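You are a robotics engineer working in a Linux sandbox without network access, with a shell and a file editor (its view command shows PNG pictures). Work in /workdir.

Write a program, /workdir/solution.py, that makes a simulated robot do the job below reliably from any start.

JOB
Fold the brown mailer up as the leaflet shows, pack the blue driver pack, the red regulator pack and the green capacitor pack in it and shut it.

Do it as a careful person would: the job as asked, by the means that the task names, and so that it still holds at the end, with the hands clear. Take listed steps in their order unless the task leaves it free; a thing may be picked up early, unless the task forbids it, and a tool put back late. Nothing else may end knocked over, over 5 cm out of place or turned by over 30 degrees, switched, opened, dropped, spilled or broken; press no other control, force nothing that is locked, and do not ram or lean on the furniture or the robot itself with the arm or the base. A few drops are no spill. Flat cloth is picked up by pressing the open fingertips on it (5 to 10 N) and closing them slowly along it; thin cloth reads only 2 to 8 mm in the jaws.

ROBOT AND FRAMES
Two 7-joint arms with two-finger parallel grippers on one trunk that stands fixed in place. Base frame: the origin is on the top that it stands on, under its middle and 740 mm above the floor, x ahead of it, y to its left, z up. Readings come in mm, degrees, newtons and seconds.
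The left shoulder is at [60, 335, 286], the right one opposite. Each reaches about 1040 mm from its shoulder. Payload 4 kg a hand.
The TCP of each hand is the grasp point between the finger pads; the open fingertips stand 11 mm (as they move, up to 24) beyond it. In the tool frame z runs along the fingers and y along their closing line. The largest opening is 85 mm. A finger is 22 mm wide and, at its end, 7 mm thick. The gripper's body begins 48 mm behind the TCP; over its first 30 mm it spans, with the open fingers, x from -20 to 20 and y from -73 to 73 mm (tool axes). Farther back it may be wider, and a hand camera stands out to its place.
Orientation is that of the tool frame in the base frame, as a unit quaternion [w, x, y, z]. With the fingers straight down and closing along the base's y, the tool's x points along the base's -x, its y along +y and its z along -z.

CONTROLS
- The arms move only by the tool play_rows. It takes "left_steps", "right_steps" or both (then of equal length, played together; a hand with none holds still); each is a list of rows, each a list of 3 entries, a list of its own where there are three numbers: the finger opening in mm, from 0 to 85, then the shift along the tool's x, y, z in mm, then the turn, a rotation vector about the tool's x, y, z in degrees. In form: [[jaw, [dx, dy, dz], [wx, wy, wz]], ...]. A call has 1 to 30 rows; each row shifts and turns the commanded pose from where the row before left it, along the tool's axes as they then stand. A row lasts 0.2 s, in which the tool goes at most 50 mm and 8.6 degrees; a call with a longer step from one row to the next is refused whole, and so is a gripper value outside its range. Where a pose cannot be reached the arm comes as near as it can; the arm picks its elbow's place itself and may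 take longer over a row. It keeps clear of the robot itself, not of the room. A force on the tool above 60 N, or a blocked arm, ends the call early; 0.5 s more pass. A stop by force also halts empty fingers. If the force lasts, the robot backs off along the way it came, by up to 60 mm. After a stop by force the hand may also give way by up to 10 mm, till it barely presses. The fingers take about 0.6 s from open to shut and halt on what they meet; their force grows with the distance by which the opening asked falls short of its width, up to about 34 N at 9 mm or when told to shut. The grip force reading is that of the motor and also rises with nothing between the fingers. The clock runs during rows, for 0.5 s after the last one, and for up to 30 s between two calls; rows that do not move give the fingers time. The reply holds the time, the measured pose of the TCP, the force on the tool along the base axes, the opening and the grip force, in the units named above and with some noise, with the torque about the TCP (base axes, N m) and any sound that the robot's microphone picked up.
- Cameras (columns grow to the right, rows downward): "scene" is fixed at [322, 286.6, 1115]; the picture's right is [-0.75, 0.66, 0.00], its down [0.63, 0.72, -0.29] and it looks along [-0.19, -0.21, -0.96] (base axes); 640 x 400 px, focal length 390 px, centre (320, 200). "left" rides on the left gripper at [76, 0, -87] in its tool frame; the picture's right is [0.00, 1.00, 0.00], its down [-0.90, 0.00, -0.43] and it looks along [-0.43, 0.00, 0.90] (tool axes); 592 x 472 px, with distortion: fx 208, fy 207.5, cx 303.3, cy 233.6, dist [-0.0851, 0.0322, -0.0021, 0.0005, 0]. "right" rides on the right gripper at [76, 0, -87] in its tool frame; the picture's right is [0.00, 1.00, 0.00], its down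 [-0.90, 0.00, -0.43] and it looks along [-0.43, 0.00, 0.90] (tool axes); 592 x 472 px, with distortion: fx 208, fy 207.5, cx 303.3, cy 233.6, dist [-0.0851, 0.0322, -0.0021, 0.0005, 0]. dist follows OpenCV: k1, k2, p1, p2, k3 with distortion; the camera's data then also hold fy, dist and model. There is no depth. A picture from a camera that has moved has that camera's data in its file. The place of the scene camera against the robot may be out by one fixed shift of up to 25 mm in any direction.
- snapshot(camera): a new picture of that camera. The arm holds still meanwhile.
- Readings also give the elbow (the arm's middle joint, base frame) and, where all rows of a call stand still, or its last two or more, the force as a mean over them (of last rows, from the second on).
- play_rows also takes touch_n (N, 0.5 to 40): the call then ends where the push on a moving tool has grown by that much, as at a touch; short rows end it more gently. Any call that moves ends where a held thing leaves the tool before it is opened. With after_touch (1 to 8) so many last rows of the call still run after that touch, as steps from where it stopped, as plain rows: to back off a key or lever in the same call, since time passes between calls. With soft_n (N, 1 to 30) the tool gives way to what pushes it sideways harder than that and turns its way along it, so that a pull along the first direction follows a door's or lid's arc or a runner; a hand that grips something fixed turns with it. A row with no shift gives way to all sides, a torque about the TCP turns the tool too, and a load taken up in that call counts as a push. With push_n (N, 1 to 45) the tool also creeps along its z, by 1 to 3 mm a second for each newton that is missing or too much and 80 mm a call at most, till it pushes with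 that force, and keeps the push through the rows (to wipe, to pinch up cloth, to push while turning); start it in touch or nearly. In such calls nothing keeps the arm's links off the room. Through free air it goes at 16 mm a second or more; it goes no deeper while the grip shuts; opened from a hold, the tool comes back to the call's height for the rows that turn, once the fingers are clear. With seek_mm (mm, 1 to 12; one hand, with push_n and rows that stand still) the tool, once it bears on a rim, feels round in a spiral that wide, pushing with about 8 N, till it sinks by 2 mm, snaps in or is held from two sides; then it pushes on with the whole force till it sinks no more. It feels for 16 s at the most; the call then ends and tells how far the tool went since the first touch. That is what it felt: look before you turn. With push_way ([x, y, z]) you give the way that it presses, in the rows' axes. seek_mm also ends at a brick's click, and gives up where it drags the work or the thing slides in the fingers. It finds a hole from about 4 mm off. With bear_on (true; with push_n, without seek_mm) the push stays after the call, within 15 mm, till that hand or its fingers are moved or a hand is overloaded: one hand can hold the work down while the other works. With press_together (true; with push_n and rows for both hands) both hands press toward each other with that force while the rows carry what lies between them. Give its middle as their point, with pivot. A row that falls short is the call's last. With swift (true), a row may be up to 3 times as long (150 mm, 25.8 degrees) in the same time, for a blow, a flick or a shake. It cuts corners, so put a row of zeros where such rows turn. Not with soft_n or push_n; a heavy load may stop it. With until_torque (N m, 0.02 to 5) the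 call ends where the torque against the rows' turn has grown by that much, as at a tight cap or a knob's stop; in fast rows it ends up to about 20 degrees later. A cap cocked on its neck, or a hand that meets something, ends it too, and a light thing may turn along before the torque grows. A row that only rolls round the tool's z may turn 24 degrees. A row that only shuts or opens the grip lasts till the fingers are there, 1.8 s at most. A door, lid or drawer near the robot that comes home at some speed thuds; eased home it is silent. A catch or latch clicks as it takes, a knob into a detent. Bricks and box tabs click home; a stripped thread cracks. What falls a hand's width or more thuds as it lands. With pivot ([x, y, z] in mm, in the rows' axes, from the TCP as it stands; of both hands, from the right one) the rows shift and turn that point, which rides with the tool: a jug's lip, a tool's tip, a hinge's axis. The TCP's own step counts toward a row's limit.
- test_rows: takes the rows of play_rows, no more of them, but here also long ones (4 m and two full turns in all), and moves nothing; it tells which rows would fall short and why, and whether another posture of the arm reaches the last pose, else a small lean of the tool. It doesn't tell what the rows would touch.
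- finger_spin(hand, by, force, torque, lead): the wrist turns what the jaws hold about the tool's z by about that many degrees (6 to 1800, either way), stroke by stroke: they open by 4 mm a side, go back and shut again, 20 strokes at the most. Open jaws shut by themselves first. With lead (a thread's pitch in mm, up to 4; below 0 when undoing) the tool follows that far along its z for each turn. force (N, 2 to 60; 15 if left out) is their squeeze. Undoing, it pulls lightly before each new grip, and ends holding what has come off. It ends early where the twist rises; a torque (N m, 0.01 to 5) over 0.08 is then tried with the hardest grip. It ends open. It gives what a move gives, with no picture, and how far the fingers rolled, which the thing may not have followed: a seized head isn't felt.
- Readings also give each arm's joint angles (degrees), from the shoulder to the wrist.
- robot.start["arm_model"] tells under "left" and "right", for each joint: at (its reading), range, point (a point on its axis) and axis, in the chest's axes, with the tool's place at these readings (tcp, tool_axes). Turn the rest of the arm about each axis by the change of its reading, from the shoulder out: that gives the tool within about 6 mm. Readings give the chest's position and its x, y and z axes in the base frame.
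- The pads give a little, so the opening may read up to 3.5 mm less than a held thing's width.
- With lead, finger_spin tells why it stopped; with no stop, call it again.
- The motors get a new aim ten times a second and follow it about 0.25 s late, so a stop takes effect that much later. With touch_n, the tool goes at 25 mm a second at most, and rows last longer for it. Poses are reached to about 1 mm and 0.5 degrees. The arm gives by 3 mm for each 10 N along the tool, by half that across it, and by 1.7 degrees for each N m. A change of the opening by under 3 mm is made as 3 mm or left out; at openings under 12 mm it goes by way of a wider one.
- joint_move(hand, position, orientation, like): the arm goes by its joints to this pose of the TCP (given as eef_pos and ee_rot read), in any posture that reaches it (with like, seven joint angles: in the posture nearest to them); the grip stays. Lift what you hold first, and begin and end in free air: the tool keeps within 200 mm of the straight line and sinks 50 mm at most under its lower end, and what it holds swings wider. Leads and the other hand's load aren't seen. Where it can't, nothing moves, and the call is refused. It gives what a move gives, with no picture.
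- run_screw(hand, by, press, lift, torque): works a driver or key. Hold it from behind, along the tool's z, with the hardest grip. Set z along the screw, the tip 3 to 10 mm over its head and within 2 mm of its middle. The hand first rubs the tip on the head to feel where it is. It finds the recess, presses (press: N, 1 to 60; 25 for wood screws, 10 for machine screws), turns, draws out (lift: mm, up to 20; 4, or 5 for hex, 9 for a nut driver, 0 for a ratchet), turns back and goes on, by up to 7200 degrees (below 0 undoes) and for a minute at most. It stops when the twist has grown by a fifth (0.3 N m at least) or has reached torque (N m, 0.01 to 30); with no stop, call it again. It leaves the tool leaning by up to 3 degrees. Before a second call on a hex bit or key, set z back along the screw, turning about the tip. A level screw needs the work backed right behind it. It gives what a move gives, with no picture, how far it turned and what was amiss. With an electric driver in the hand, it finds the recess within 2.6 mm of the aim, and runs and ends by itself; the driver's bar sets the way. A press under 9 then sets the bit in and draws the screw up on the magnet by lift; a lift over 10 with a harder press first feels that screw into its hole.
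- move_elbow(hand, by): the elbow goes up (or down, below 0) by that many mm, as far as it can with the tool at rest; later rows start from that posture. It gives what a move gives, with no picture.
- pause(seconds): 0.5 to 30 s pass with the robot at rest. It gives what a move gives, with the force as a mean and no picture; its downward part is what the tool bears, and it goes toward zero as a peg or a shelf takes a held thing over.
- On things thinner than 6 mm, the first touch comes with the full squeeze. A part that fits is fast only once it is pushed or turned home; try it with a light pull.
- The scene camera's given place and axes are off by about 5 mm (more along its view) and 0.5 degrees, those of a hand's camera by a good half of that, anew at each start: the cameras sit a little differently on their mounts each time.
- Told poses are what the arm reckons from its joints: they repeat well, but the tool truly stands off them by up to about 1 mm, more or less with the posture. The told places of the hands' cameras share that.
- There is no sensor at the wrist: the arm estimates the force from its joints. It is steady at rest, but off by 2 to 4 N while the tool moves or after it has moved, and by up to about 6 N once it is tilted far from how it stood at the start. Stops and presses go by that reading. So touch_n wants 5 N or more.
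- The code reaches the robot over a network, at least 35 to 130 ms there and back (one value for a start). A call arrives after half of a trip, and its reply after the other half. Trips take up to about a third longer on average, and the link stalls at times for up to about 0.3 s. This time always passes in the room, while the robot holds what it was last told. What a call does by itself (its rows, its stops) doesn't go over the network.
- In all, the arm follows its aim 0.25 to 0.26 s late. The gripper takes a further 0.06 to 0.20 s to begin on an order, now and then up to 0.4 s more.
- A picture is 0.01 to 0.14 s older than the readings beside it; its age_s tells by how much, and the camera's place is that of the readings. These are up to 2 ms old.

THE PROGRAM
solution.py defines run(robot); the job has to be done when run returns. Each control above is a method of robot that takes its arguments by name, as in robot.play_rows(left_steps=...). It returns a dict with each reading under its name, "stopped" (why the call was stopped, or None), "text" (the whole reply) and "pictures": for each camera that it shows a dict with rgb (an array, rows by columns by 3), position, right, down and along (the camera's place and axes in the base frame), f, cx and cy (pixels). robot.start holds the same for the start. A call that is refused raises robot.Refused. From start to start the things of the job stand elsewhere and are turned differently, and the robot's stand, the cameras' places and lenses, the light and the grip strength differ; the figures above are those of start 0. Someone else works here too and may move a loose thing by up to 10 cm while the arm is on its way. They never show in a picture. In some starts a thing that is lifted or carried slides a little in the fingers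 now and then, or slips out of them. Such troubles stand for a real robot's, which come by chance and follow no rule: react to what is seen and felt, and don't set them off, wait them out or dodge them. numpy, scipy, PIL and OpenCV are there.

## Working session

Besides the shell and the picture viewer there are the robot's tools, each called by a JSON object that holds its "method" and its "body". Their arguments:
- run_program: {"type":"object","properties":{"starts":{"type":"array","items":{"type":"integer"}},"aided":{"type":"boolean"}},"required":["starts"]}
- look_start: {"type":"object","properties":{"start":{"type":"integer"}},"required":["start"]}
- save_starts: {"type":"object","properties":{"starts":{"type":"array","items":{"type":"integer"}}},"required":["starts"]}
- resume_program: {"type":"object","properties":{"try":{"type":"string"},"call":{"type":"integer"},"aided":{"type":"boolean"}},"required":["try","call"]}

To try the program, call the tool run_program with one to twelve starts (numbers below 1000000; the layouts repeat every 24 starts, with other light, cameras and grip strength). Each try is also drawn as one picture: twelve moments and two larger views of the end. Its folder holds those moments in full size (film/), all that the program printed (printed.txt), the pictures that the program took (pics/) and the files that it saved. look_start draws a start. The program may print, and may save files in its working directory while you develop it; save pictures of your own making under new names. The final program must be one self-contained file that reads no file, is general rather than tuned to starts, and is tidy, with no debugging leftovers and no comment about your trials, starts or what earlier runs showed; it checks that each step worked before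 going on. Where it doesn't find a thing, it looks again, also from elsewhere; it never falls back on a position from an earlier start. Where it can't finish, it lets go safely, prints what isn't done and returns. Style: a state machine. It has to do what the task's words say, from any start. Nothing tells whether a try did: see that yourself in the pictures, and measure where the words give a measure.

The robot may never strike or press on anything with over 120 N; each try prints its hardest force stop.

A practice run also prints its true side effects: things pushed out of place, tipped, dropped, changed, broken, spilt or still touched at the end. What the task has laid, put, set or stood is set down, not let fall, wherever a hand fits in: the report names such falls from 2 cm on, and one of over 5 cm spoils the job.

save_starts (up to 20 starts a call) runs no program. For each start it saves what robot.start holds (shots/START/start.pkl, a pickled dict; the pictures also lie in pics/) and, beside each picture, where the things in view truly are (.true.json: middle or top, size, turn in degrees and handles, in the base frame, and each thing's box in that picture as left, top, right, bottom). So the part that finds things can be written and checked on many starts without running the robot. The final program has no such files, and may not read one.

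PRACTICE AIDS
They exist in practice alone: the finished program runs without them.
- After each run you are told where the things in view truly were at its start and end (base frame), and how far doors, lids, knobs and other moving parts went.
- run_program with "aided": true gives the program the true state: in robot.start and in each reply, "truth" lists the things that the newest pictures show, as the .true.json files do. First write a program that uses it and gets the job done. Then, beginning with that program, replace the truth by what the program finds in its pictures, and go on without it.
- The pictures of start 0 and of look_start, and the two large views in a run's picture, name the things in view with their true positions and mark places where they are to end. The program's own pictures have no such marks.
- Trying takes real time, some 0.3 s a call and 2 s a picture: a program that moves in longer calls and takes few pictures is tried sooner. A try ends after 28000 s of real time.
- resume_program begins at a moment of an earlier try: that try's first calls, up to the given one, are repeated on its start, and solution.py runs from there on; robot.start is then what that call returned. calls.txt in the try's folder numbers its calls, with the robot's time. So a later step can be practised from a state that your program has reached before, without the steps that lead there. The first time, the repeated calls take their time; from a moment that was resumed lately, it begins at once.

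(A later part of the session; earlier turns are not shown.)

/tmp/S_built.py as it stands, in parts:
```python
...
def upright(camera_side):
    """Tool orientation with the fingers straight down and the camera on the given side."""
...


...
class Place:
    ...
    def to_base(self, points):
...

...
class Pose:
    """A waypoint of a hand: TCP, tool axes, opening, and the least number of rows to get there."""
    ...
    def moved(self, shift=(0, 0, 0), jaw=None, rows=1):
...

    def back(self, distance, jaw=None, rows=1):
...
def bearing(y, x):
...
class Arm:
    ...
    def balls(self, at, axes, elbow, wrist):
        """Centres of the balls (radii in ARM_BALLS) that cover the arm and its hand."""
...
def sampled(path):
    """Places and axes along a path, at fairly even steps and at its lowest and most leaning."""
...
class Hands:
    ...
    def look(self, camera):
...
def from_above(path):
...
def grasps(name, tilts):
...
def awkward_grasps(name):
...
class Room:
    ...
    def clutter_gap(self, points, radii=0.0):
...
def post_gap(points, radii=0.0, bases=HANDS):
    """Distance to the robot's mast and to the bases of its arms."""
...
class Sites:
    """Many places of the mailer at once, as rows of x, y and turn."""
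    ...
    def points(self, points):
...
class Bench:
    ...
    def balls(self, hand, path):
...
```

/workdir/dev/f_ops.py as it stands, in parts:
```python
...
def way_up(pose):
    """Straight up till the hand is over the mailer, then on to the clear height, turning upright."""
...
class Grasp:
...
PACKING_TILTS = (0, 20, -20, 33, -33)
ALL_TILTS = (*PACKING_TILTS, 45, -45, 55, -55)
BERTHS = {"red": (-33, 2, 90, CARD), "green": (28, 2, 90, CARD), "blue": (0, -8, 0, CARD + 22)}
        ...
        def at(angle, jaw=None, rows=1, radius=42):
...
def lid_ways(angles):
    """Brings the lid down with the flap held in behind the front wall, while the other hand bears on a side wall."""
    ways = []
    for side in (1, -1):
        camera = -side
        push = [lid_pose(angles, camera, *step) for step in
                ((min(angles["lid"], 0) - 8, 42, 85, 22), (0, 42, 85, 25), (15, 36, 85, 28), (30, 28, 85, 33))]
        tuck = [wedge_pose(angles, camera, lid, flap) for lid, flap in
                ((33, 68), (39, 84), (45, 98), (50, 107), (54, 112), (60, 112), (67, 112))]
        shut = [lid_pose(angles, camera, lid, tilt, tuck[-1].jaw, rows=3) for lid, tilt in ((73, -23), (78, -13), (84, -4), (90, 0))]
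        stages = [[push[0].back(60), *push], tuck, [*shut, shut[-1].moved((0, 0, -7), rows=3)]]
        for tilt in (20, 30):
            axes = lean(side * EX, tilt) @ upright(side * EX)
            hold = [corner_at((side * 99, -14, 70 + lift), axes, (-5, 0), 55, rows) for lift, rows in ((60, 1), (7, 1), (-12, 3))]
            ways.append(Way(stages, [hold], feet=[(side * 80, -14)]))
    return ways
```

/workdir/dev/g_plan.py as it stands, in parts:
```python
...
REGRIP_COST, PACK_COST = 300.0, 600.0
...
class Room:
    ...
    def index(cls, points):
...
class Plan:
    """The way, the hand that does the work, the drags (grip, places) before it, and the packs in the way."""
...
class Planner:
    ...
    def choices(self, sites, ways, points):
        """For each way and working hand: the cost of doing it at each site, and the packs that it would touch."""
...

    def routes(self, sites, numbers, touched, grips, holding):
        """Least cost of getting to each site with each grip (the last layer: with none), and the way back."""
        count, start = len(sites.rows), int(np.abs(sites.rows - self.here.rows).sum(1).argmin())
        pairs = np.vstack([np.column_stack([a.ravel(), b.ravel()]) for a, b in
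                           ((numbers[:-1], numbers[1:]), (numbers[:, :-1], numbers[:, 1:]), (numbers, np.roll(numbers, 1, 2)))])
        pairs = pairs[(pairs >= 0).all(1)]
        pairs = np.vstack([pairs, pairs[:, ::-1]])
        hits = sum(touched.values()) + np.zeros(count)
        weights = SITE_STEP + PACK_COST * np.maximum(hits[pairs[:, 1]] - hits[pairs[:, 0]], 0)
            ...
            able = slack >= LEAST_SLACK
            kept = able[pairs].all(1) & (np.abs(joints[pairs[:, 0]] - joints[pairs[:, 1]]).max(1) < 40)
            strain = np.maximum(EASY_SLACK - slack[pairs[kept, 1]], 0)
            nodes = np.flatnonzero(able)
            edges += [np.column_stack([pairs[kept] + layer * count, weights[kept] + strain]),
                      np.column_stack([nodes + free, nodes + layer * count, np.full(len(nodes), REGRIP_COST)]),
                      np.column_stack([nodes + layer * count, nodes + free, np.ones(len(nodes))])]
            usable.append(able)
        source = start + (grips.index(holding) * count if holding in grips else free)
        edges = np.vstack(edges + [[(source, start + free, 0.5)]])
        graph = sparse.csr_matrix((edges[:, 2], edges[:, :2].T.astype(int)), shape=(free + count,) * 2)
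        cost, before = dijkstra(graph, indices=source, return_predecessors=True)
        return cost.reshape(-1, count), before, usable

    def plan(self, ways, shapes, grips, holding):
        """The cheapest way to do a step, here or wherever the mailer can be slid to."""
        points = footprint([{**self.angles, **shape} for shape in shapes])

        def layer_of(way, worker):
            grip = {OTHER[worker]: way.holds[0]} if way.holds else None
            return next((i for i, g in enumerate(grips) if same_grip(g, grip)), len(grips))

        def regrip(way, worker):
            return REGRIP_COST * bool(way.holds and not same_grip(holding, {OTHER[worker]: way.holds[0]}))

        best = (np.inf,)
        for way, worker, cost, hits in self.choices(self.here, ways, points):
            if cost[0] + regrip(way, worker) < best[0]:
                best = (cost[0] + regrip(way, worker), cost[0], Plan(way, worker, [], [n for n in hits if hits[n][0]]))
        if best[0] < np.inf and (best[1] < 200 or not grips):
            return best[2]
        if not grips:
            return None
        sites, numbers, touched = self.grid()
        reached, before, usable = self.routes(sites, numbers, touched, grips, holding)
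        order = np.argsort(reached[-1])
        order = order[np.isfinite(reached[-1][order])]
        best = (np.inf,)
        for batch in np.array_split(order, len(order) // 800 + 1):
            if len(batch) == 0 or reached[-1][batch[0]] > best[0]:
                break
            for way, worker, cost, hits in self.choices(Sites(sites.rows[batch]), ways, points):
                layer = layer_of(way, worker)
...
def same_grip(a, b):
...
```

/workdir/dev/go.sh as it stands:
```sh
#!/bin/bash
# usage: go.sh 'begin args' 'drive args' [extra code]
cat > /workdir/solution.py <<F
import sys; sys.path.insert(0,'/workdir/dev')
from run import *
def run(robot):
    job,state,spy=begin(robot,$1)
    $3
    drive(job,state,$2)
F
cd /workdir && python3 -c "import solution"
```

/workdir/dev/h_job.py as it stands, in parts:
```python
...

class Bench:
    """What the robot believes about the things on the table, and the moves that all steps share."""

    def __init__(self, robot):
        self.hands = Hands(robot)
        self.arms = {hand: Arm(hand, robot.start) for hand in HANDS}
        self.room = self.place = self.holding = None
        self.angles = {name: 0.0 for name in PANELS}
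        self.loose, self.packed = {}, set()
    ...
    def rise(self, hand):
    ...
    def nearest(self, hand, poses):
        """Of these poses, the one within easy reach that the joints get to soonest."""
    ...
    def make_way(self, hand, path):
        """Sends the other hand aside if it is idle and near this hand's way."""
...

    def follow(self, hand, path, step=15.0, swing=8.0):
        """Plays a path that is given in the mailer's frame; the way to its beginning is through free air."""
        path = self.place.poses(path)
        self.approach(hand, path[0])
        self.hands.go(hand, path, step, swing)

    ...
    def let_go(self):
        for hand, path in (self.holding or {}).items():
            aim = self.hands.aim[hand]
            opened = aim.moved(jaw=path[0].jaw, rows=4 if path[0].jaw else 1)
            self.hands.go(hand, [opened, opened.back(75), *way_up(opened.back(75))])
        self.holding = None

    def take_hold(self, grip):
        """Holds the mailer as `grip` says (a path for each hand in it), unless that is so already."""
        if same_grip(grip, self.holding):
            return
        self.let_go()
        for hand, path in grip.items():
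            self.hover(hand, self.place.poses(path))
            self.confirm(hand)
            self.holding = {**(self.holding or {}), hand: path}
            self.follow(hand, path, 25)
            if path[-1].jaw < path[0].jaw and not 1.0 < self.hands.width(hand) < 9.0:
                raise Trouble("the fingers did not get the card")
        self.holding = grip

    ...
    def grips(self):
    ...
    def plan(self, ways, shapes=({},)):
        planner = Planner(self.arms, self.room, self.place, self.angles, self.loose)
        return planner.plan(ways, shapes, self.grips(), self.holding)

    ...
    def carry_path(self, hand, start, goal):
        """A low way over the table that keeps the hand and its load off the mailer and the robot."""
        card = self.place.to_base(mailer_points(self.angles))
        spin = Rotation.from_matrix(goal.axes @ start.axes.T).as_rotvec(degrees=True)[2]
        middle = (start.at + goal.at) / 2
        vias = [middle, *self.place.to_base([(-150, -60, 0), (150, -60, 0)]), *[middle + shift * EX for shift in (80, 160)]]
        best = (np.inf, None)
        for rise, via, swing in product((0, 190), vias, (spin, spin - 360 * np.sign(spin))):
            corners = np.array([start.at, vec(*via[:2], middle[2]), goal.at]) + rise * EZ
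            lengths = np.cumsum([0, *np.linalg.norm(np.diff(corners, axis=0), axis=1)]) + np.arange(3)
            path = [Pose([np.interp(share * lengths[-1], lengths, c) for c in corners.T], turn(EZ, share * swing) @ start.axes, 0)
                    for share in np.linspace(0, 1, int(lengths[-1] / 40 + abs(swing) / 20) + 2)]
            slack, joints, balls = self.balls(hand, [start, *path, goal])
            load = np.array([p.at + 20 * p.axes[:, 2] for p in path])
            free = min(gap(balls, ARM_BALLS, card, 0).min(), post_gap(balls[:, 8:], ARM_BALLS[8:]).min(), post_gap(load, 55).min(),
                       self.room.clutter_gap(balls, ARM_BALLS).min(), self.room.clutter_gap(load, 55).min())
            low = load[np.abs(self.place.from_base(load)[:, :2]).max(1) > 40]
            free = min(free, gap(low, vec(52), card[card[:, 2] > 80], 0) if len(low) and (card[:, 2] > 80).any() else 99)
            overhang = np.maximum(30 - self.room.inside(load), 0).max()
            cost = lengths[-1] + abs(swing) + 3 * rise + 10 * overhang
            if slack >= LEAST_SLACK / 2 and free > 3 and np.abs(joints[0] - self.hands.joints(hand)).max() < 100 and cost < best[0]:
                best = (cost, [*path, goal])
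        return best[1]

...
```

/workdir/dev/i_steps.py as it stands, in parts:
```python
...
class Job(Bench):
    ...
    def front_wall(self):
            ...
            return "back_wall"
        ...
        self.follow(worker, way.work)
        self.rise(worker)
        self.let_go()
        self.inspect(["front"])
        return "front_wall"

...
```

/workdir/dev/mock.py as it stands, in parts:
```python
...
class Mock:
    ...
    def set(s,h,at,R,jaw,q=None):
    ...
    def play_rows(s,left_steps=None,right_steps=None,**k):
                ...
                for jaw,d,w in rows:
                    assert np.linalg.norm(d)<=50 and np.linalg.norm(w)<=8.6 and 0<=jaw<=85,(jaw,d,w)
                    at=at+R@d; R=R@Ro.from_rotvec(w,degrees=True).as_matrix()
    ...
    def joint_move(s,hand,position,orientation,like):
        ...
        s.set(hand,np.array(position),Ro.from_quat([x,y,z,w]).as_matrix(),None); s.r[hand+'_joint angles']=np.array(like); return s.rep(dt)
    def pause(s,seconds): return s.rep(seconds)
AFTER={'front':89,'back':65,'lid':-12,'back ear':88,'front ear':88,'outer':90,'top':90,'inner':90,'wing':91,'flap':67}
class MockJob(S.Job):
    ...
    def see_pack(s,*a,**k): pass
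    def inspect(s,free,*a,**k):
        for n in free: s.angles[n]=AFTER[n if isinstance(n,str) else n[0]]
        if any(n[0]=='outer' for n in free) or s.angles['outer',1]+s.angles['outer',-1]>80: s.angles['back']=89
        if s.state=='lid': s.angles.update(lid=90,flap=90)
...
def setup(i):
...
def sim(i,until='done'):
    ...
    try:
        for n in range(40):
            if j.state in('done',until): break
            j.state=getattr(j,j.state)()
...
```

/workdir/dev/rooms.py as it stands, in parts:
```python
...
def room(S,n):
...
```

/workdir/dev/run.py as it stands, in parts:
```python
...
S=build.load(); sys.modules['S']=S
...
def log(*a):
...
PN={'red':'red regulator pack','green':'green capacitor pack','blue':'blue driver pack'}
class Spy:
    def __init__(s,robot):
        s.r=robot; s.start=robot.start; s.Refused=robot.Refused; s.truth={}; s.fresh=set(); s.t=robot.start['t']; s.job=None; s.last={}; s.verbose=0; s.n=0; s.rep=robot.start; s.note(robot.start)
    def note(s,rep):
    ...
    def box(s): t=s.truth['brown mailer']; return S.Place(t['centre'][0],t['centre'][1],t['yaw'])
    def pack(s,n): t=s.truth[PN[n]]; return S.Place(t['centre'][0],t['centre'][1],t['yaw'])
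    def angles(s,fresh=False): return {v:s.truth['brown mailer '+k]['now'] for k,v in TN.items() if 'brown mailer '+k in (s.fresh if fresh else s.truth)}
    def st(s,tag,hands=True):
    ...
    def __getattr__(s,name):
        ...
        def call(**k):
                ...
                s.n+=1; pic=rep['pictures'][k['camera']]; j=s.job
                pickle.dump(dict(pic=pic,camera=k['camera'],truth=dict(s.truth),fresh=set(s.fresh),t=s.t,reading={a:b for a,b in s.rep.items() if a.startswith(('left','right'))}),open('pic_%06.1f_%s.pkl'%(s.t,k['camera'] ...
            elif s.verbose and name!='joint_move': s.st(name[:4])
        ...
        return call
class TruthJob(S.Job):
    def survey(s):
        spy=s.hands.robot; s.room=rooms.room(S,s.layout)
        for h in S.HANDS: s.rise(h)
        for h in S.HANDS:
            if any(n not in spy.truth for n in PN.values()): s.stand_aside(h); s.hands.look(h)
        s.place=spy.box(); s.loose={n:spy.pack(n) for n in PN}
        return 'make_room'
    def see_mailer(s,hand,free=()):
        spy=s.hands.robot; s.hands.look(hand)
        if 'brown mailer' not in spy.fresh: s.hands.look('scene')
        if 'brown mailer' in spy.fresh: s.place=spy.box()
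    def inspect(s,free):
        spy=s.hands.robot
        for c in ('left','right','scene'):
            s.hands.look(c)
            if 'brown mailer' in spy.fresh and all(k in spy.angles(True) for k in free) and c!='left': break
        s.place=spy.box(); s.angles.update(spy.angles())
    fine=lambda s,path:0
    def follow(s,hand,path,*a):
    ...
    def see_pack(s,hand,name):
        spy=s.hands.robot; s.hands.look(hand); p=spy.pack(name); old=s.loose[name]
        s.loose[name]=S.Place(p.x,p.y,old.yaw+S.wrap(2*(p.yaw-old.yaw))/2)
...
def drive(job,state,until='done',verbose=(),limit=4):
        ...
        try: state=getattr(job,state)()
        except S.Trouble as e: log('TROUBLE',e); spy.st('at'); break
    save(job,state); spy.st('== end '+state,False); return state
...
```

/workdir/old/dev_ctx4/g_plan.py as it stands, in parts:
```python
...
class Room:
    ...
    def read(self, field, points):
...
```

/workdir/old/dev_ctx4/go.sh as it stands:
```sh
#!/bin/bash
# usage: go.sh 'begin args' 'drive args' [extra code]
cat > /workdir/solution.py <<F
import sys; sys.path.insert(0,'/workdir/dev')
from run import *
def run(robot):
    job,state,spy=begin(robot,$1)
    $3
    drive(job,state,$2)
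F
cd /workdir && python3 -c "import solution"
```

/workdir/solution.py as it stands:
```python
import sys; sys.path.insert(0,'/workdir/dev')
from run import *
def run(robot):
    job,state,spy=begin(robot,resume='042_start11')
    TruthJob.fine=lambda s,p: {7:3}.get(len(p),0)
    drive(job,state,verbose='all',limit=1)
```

View /workdir/tmp/a.png

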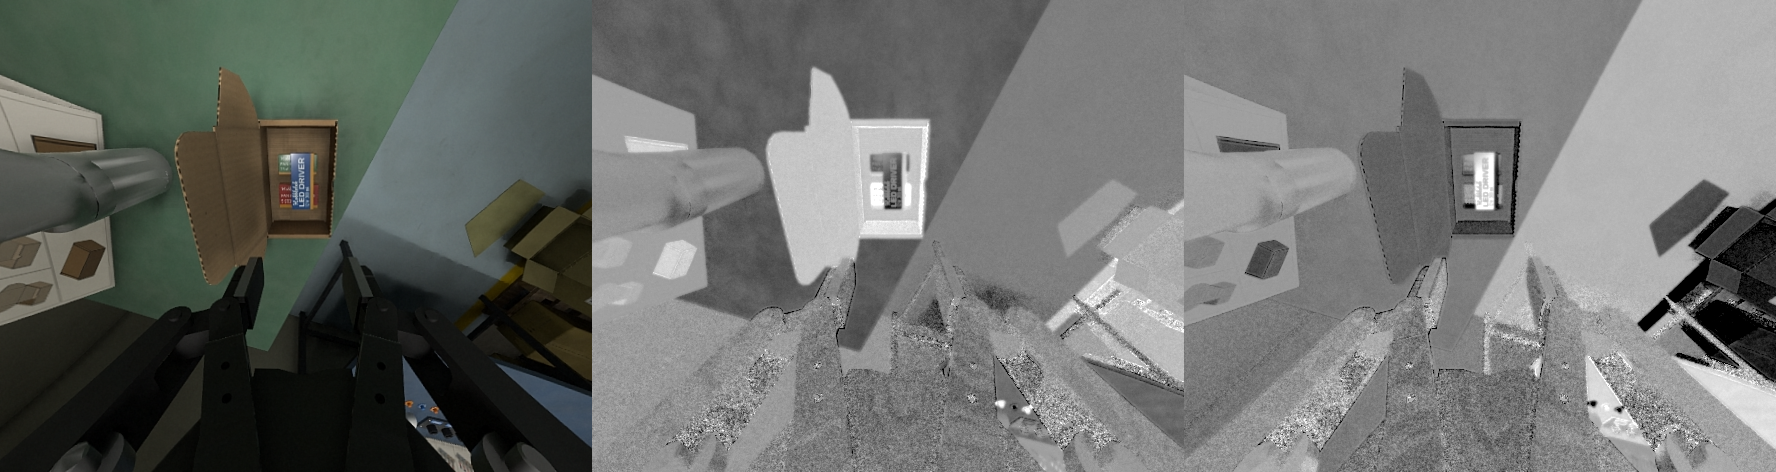

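```bash
cd /workdir; cp -r dev old/dev_ctx5
python3 - <<'E'
import re
def sub(f,a,b,n=1):
    s=open(f).read(); assert s.count(a)>=1,(f,a); open(f,'w').write(s.replace(a,b) if n==0 else s.replace(a,b,n))
sub('dev/f_ops.py','(54, 112), (60, 112), (67, 112)','(54, 115), (60, 115), (67, 115)')
sub('dev/f_ops.py','ALL_TILTS = (*PACKING_TILTS, 45, -45, 55, -55)','ALL_TILTS = (*PACKING_TILTS, 10, -10, 45, -45, 55, -55)')
g='dev/g_plan.py'
sub(g,'def routes(self, sites, numbers, touched, grips, holding):','def routes(self, sites, numbers, touched, grips):')
sub(g,'''        source = start + (grips.index(holding) * count if holding in grips else free)
        edges = np.vstack(edges + [[(source, start + free, 0.5)]])
''','''        edges = np.vstack(edges)
''')
sub(g,'indices=source','indices=start + free')
sub(g,'def plan(self, ways, shapes, grips, holding):','def plan(self, ways, shapes, grips):')
sub(g,'''        def regrip(way, worker):
            return REGRIP_COST * bool(way.holds and not same_grip(holding, {OTHER[worker]: way.holds[0]}))

''','')
sub(g,'''            if cost[0] + regrip(way, worker) < best[0]:
                best = (cost[0] + regrip(way, worker), cost[0], Plan(way, worker, [], [n for n in hits if hits[n][0]]))
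        if best[0] < np.inf and (best[1] < 200 or not grips):
            return best[2]
        if not grips:
            return None
''','''            if cost[0] < best[0]:
                best = (cost[0], Plan(way, worker, [], [n for n in hits if hits[n][0]]))
        if best[0] < 200 or not grips:
            return best[1]
''')
sub(g,'''        best = (np.inf,)
        for way, worker, cost, hits in self.choices(self.here''','''        best = (np.inf, None)
        for way, worker, cost, hits in self.choices(self.here''')
sub(g,'self.routes(sites, numbers, touched, grips, holding)','self.routes(sites, numbers, touched, grips)')
h='dev/h_job.py'
sub(h,'return planner.plan(ways, shapes, self.grips(), self.holding)','return planner.plan(ways, shapes, self.grips())')
sub(h,'''        for hand, path in (self.holding or {}).items():
            aim = self.hands.aim[hand]
            opened = aim.moved(jaw=path[0].jaw, rows=4 if path[0].jaw else 1)
            self.hands.go(hand, [opened, opened.back(75), *way_up(opened.back(75))])
        self.holding = None
''','''        for hand, path in (self.holding or {}).items():
            opened = self.hands.aim[hand].moved(jaw=path[0].jaw, rows=4 if path[0].jaw else 1)
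            away = [opened.back(75), *way_up(opened.back(75))]
            self.make_way(hand, away)
            self.hands.go(hand, [opened, *away])
        self.holding = None
''')
sub(h,'''    def follow(self, hand, path, step=15.0, swing=8.0):''','''    def view(self, hand):
        if not self.hands.laden and self.hands.aim[hand].jaw < 85:
            self.hands.go(hand, [self.hands.aim[hand].moved(jaw=85, rows=3)])
        return self.hands.look(hand)

    def look_around(self, hand, x, y):
        """Four views from one station, with the hand rolled by a quarter turn between them."""
        spot = vec(x, y, SURVEY_HEIGHT)
        out = bearing(*(spot - self.arms[hand].shoulder)[1::-1])
        poses = [Pose(spot, upright((cos(out + a), sin(out + a))), 85) for a in (-135, -45, 45, 135)]
        first, joints = self.nearest(hand, [poses[0], poses[-1]])
        self.make_way(hand, [first])
        self.hands.joint_move(hand, first, joints)
        views = [self.view(hand)]
        for pose in poses[1:] if first is poses[0] else poses[-2::-1]:
            self.hands.go(hand, [pose], swing=23)
            views.append(self.view(hand))
        return views

    def look_down(self, point):
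        """A view from over a point, by the hand that gets there more easily."""
        ways = [vec(cos(a), sin(a), 0) for a in range(0, 360, 30)]
        centre = vec(np.clip(point[0], 190, 480), point[1], LOOK_HEIGHT)
        poses = [Pose(centre - CAMERA_OFFSET * way, upright(way), 85) for way in ways]
        poses = [pose for pose in poses if pose.at[0] > 165]
        hand = min(HANDS, key=lambda h: np.linalg.norm(self.hands.pose(h).at - centre) - 0.7 * SIDE[h] * centre[1])
        pose, joints = self.nearest(hand, poses)
        self.make_way(hand, [pose])
        self.hands.joint_move(hand, pose, joints)
        return self.view(hand)

    def follow(self, hand, path, step=15.0, swing=8.0):''')
sub(h,'class Bench:','SURVEY_HEIGHT, LOOK_HEIGHT, CAMERA_OFFSET = 470.0, 370.0, 76.0\n\n\nclass Bench:')
sub(h,'''        else:
            self.let_go()
        return plan.way, plan.worker''','''        else:
            self.let_go()
        return plan.way, plan.worker''')
i='dev/i_steps.py'
s=open(i).read()
s=s.replace('''        self.rise(worker)
        self.inspect(''','''        self.rise(worker)
        self.let_go()
        self.inspect(''')
open(i,'w').write(s)
r='dev/run.py'
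s=open(r).read()
a=s.index('class TruthJob'); b=s.index('    fine=lambda')
s=s[:a]+'''class TruthJob(S.Job):
    def survey(s):
        spy=s.hands.robot; s.room=rooms.room(S,s.layout); spy.tag='survey'
        for h in S.HANDS: s.rise(h)
        for x,y in((340,400),(290,110)):
            for h in S.HANDS: s.look_around(h,x,y*S.SIDE[h])
        s.place=spy.box(); s.loose={n:spy.pack(n) for n in PN}
        return 'make_room'
    def see_mailer(s,hand,free=()):
        spy=s.hands.robot; spy.tag='see'; s.view(hand)
        if 'brown mailer' in spy.fresh: s.place=spy.box()
    def inspect(s,free):
        spy=s.hands.robot; spy.tag=('inspect',tuple(free))
        for p in ((-70,-30,0),(70,110,0)) if s.angles['wing',1]<80 or s.angles['wing',-1]<80 else ((-120,-140,0),(120,-140,0)): s.look_down(s.place.to_base(p))
        s.place=spy.box(); s.angles.update(spy.angles())
'''+s[b:]
s=s.replace("spy=s.hands.robot; s.hands.look(hand); p=spy.pack(name)","spy=s.hands.robot; spy.tag=('pack',name); s.hands.look(hand); p=spy.pack(name)")
s=s.replace("fresh=set(s.fresh),t=s.t,","fresh=set(s.fresh),t=s.t,tag=s.tag,belief=j and j.place and ((j.place.x,j.place.y,j.place.yaw),dict(j.angles)),")
s=s.replace("s.r=robot;","s.r=robot; s.tag=None;")
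s=s.replace("        except S.Trouble as e: log('TROUBLE',e); spy.st('at'); break","        except S.Trouble as e: log('TROUBLE',e); spy.st('at'); break")
open(r,'w').write(s)
m='dev/mock.py'
s=open(m).read()
s=s.replace("    def pause(s,seconds)","    def snapshot(s,camera): return {'pictures':{camera:None}}\n    def pause(s,seconds)")
s=s.replace("    def inspect(s,free,*a,**k):\n","    def inspect(s,free,*a,**k):\n        for p in ((-70,-30,0),(70,110,0)): s.look_down(s.place.to_base(p))\n")
s=s.replace("assert np.linalg.norm(d)<=50 and np.linalg.norm(w)<=8.6 and","assert np.linalg.norm(d)<=50 and np.linalg.norm(w)<=(24 if np.linalg.norm(d)<1e-6 and np.hypot(w[0],w[1])<1e-6 else 8.6) and")
s=s.replace("    try:\n        for n in range(40)","    try:\n        for h in S.HANDS: j.rise(h)\n        for x,y in((340,400),(290,110)):\n            for h in S.HANDS: j.look_around(h,x,y*S.SIDE[h])\n        for n in range(40)")
open(m,'w').write(s)
E
time python3 dev/mock.py 1 0 8 16 21 22
```

```text
 1 t=32 calls=18 cpu=1  TROUBLE(make_room) the blue pack cannot be moved
 0 t=921 calls=284 cpu=10 [g>210,-330] fr:l11 ba:l1*1(201,98,-34) ea:l0*1(201,98,34)H[b>150,600] ea:r1*1(201,-102,138) si:r1*1(221,-102,131) si:l1*1(241,78,71) pa:l0 pa:r2 pa:l0H fl:l5*1(221,118,64) wi:l3 wi:l4*1(201,118,11) li:l3*1(221,-102,-4)
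 8 t=894 calls=273 cpu=13 J[b>0,540] fr:r6 ba:l1*1(237,60,-32) ea:l0*1(257,80,20) ea:l0*2(277,300,-115) si:l0 si:l1*2(257,160,50) pa:l0H pa:l6 pa:l5H fl:l3*1(257,120,65) wi:l3 wi:l10*1(197,140,28) li:r1*1(197,120,-175)
16 t=785 calls=250 cpu=11 [g>210,-480] fr:l0 ba:l1*1(265,9,-21) ea:l0*1(245,89,24) ea:r0*1(285,-51,114) si:r0 si:l0*1(305,-51,84) pa:l0 pa:r2 pa:r5J fl:r16*1(285,-71,114) wi:r3 wi:l11*1(285,-311,69) li:l2*1(265,-91,-6)
22 t=918 calls=280 cpu=10 [b>30,-540][g>210,-540] fr:r2 ba:r5*1(216,-113,-149) ea:r1*1(216,-113,144) ea:l0*1(216,67,24) si:l1*1(216,107,46) si:r1*1(256,307,98) pa:l0*1(256,-33,98)H pa:r2 pa:r7 fl:r15*1(236,-133,114) wi:r3 wi:l3*1(136,107,144) li:r1*1(216,127,-172)
21 t=806 calls=252 cpu=22  fr:r2 ba:l1*1(369,-119,-12) ea:r0*1(349,-119,-42) ea:l0*1(429,-119,-88) si:r0*1(429,-119,-65) si:l0*1(429,101,-118) pa:r1 pa:r2 pa:r5 fl:r3*1(429,101,-88) wi:r0 wi:l6 li:l3*1(409,101,-5)
real	0m36.923s
user	1m5.002s
sys	0m2.637s
```

```bash
cd /workdir; cat > tmp/d1.py <<'E'
import sys; sys.path.insert(0,'/workdir/dev')
from mock import *
m,j=setup(1); p=j.loose['blue']; sites=S.Sites([p.x,p.y,p.yaw])
for g in S.grasps('blue',(0,8,10,12,15,20)):
    path=S.from_above(g.take); at,ax=S.sampled(path); at=sites.points(at); ax=sites.axes[:,None]@np.float32(ax)
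    sl,jo,e,w=j.arms['left'].follow(at,ax); b=j.arms['left'].balls(at,ax,e,w)
    print(g.tilt,np.round(g.shut.axes[0,0]),sl.round(),j.room.clutter_gap(b,S.ARM_BALLS).min((0,1)).round()[7:],S.post_gap(b[:,:,8:],S.ARM_BALLS[8:],['left']).min().round())
E
python3 tmp/d1.py
```

```text
0 1.0 [-10.] [48. 50. 50. 52. 62.  3.  1. 91. 46. 70. 83.] 101.0
0 -1.0 [-10.] [ 48.  50.  50.  52.  44. 111. 128.  46.  91.  70.  83.] 56.0
8 1.0 [6.] [  9.  19.  24.  30.  49. -20. -13.  77.  38.  67.  80.] 104.0
8 -1.0 [2.] [  9.  19.  24.  30.  25.  89. 110.  38.  77.  67.  80.] 60.0
10 1.0 [10.] [ -1.  11.  19.  26.  44. -24. -12.  77.  33.  62.  80.] 104.0
10 -1.0 [6.] [ -1.  11.  19.  26.  26.  84. 105.  33.  77.  62.  80.] 61.0
12 1.0 [14.] [-10.   1.  11.  21.  39. -28. -16.  72.  33.  62.  80.] 105.0
12 -1.0 [10.] [-10.   1.  11.  21.  21.  80. 101.  33.  72.  62.  80.] 62.0
15 1.0 [19.] [-19.  -8.   1.  13.  35. -37. -20.  67.  29.  57.  80.] 106.0
15 -1.0 [16.] [-19.  -8.   1.  13.  16.  70.  97.  29.  67.  57.  80.] 63.0
20 1.0 [29.] [-26. -30. -13.   4.  26. -42. -29.  63.  25.  58.  80.] 108.0
20 -1.0 [21.] [-26. -30. -13.   4.   8.  56.  88.  25.  63.  58.  80.] 64.0
```

```bash
cd /workdir; cat > tmp/d1.py <<'E'
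import sys; sys.path.insert(0,'/workdir/dev')
from mock import *
m,j=setup(1); p=j.loose['blue']; sites=S.Sites([p.x,p.y,p.yaw])
for g in S.awkward_grasps('blue'):
  for h in S.HANDS:
    path=S.from_above(g.take); at,ax=S.sampled(path); at=sites.points(at); ax=sites.axes[:,None]@np.float32(ax)
    sl,jo,e,w=j.arms[h].follow(at,ax); b=j.arms[h].balls(at,ax,e,w); c=j.room.clutter_gap(b,S.ARM_BALLS).min((0,1)); pg=S.post_gap(b,S.ARM_BALLS,[S.OTHER[h]]).min()
    if sl[0]>0 and c.min()>-3 and pg>0: print(h,g.tilt,g.skew,np.round(g.shut.axes[0,0]),sl.round(),c.min().round(),c.argmin(),pg.round())
for g in S.grasps('blue',S.ALL_TILTS):
    h='right'
    path=S.from_above(g.take); at,ax=S.sampled(path); at=sites.points(at); ax=sites.axes[:,None]@np.float32(ax)
    sl,jo,e,w=j.arms[h].follow(at,ax); b=j.arms[h].balls(at,ax,e,w); c=j.room.clutter_gap(b,S.ARM_BALLS).min((0,1)); pg=S.post_gap(b,S.ARM_BALLS,[S.OTHER[h]]).min()
    if sl[0]>0 and c.min()>-3: print('plain',h,g.tilt,g.skew,np.round(g.shut.axes[0,0]),sl.round(),c.min().round(),c.argmin(),pg.round())
E
python3 tmp/d1.py
```

```text
left 20 -38 1.0 [18.] 10.0 7 250.0
left 20 -38 -1.0 [14.] 10.0 7 170.0
left 10 -38 1.0 [3.] 24.0 12 252.0
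left 10 -20 -1.0 [7.] 12.0 7 252.0
left 10 -38 -1.0 [3.] 27.0 14 252.0
```

```bash
cd /workdir; dev/go.sh "" "limit=5" ""
```

```text
(no output)
```

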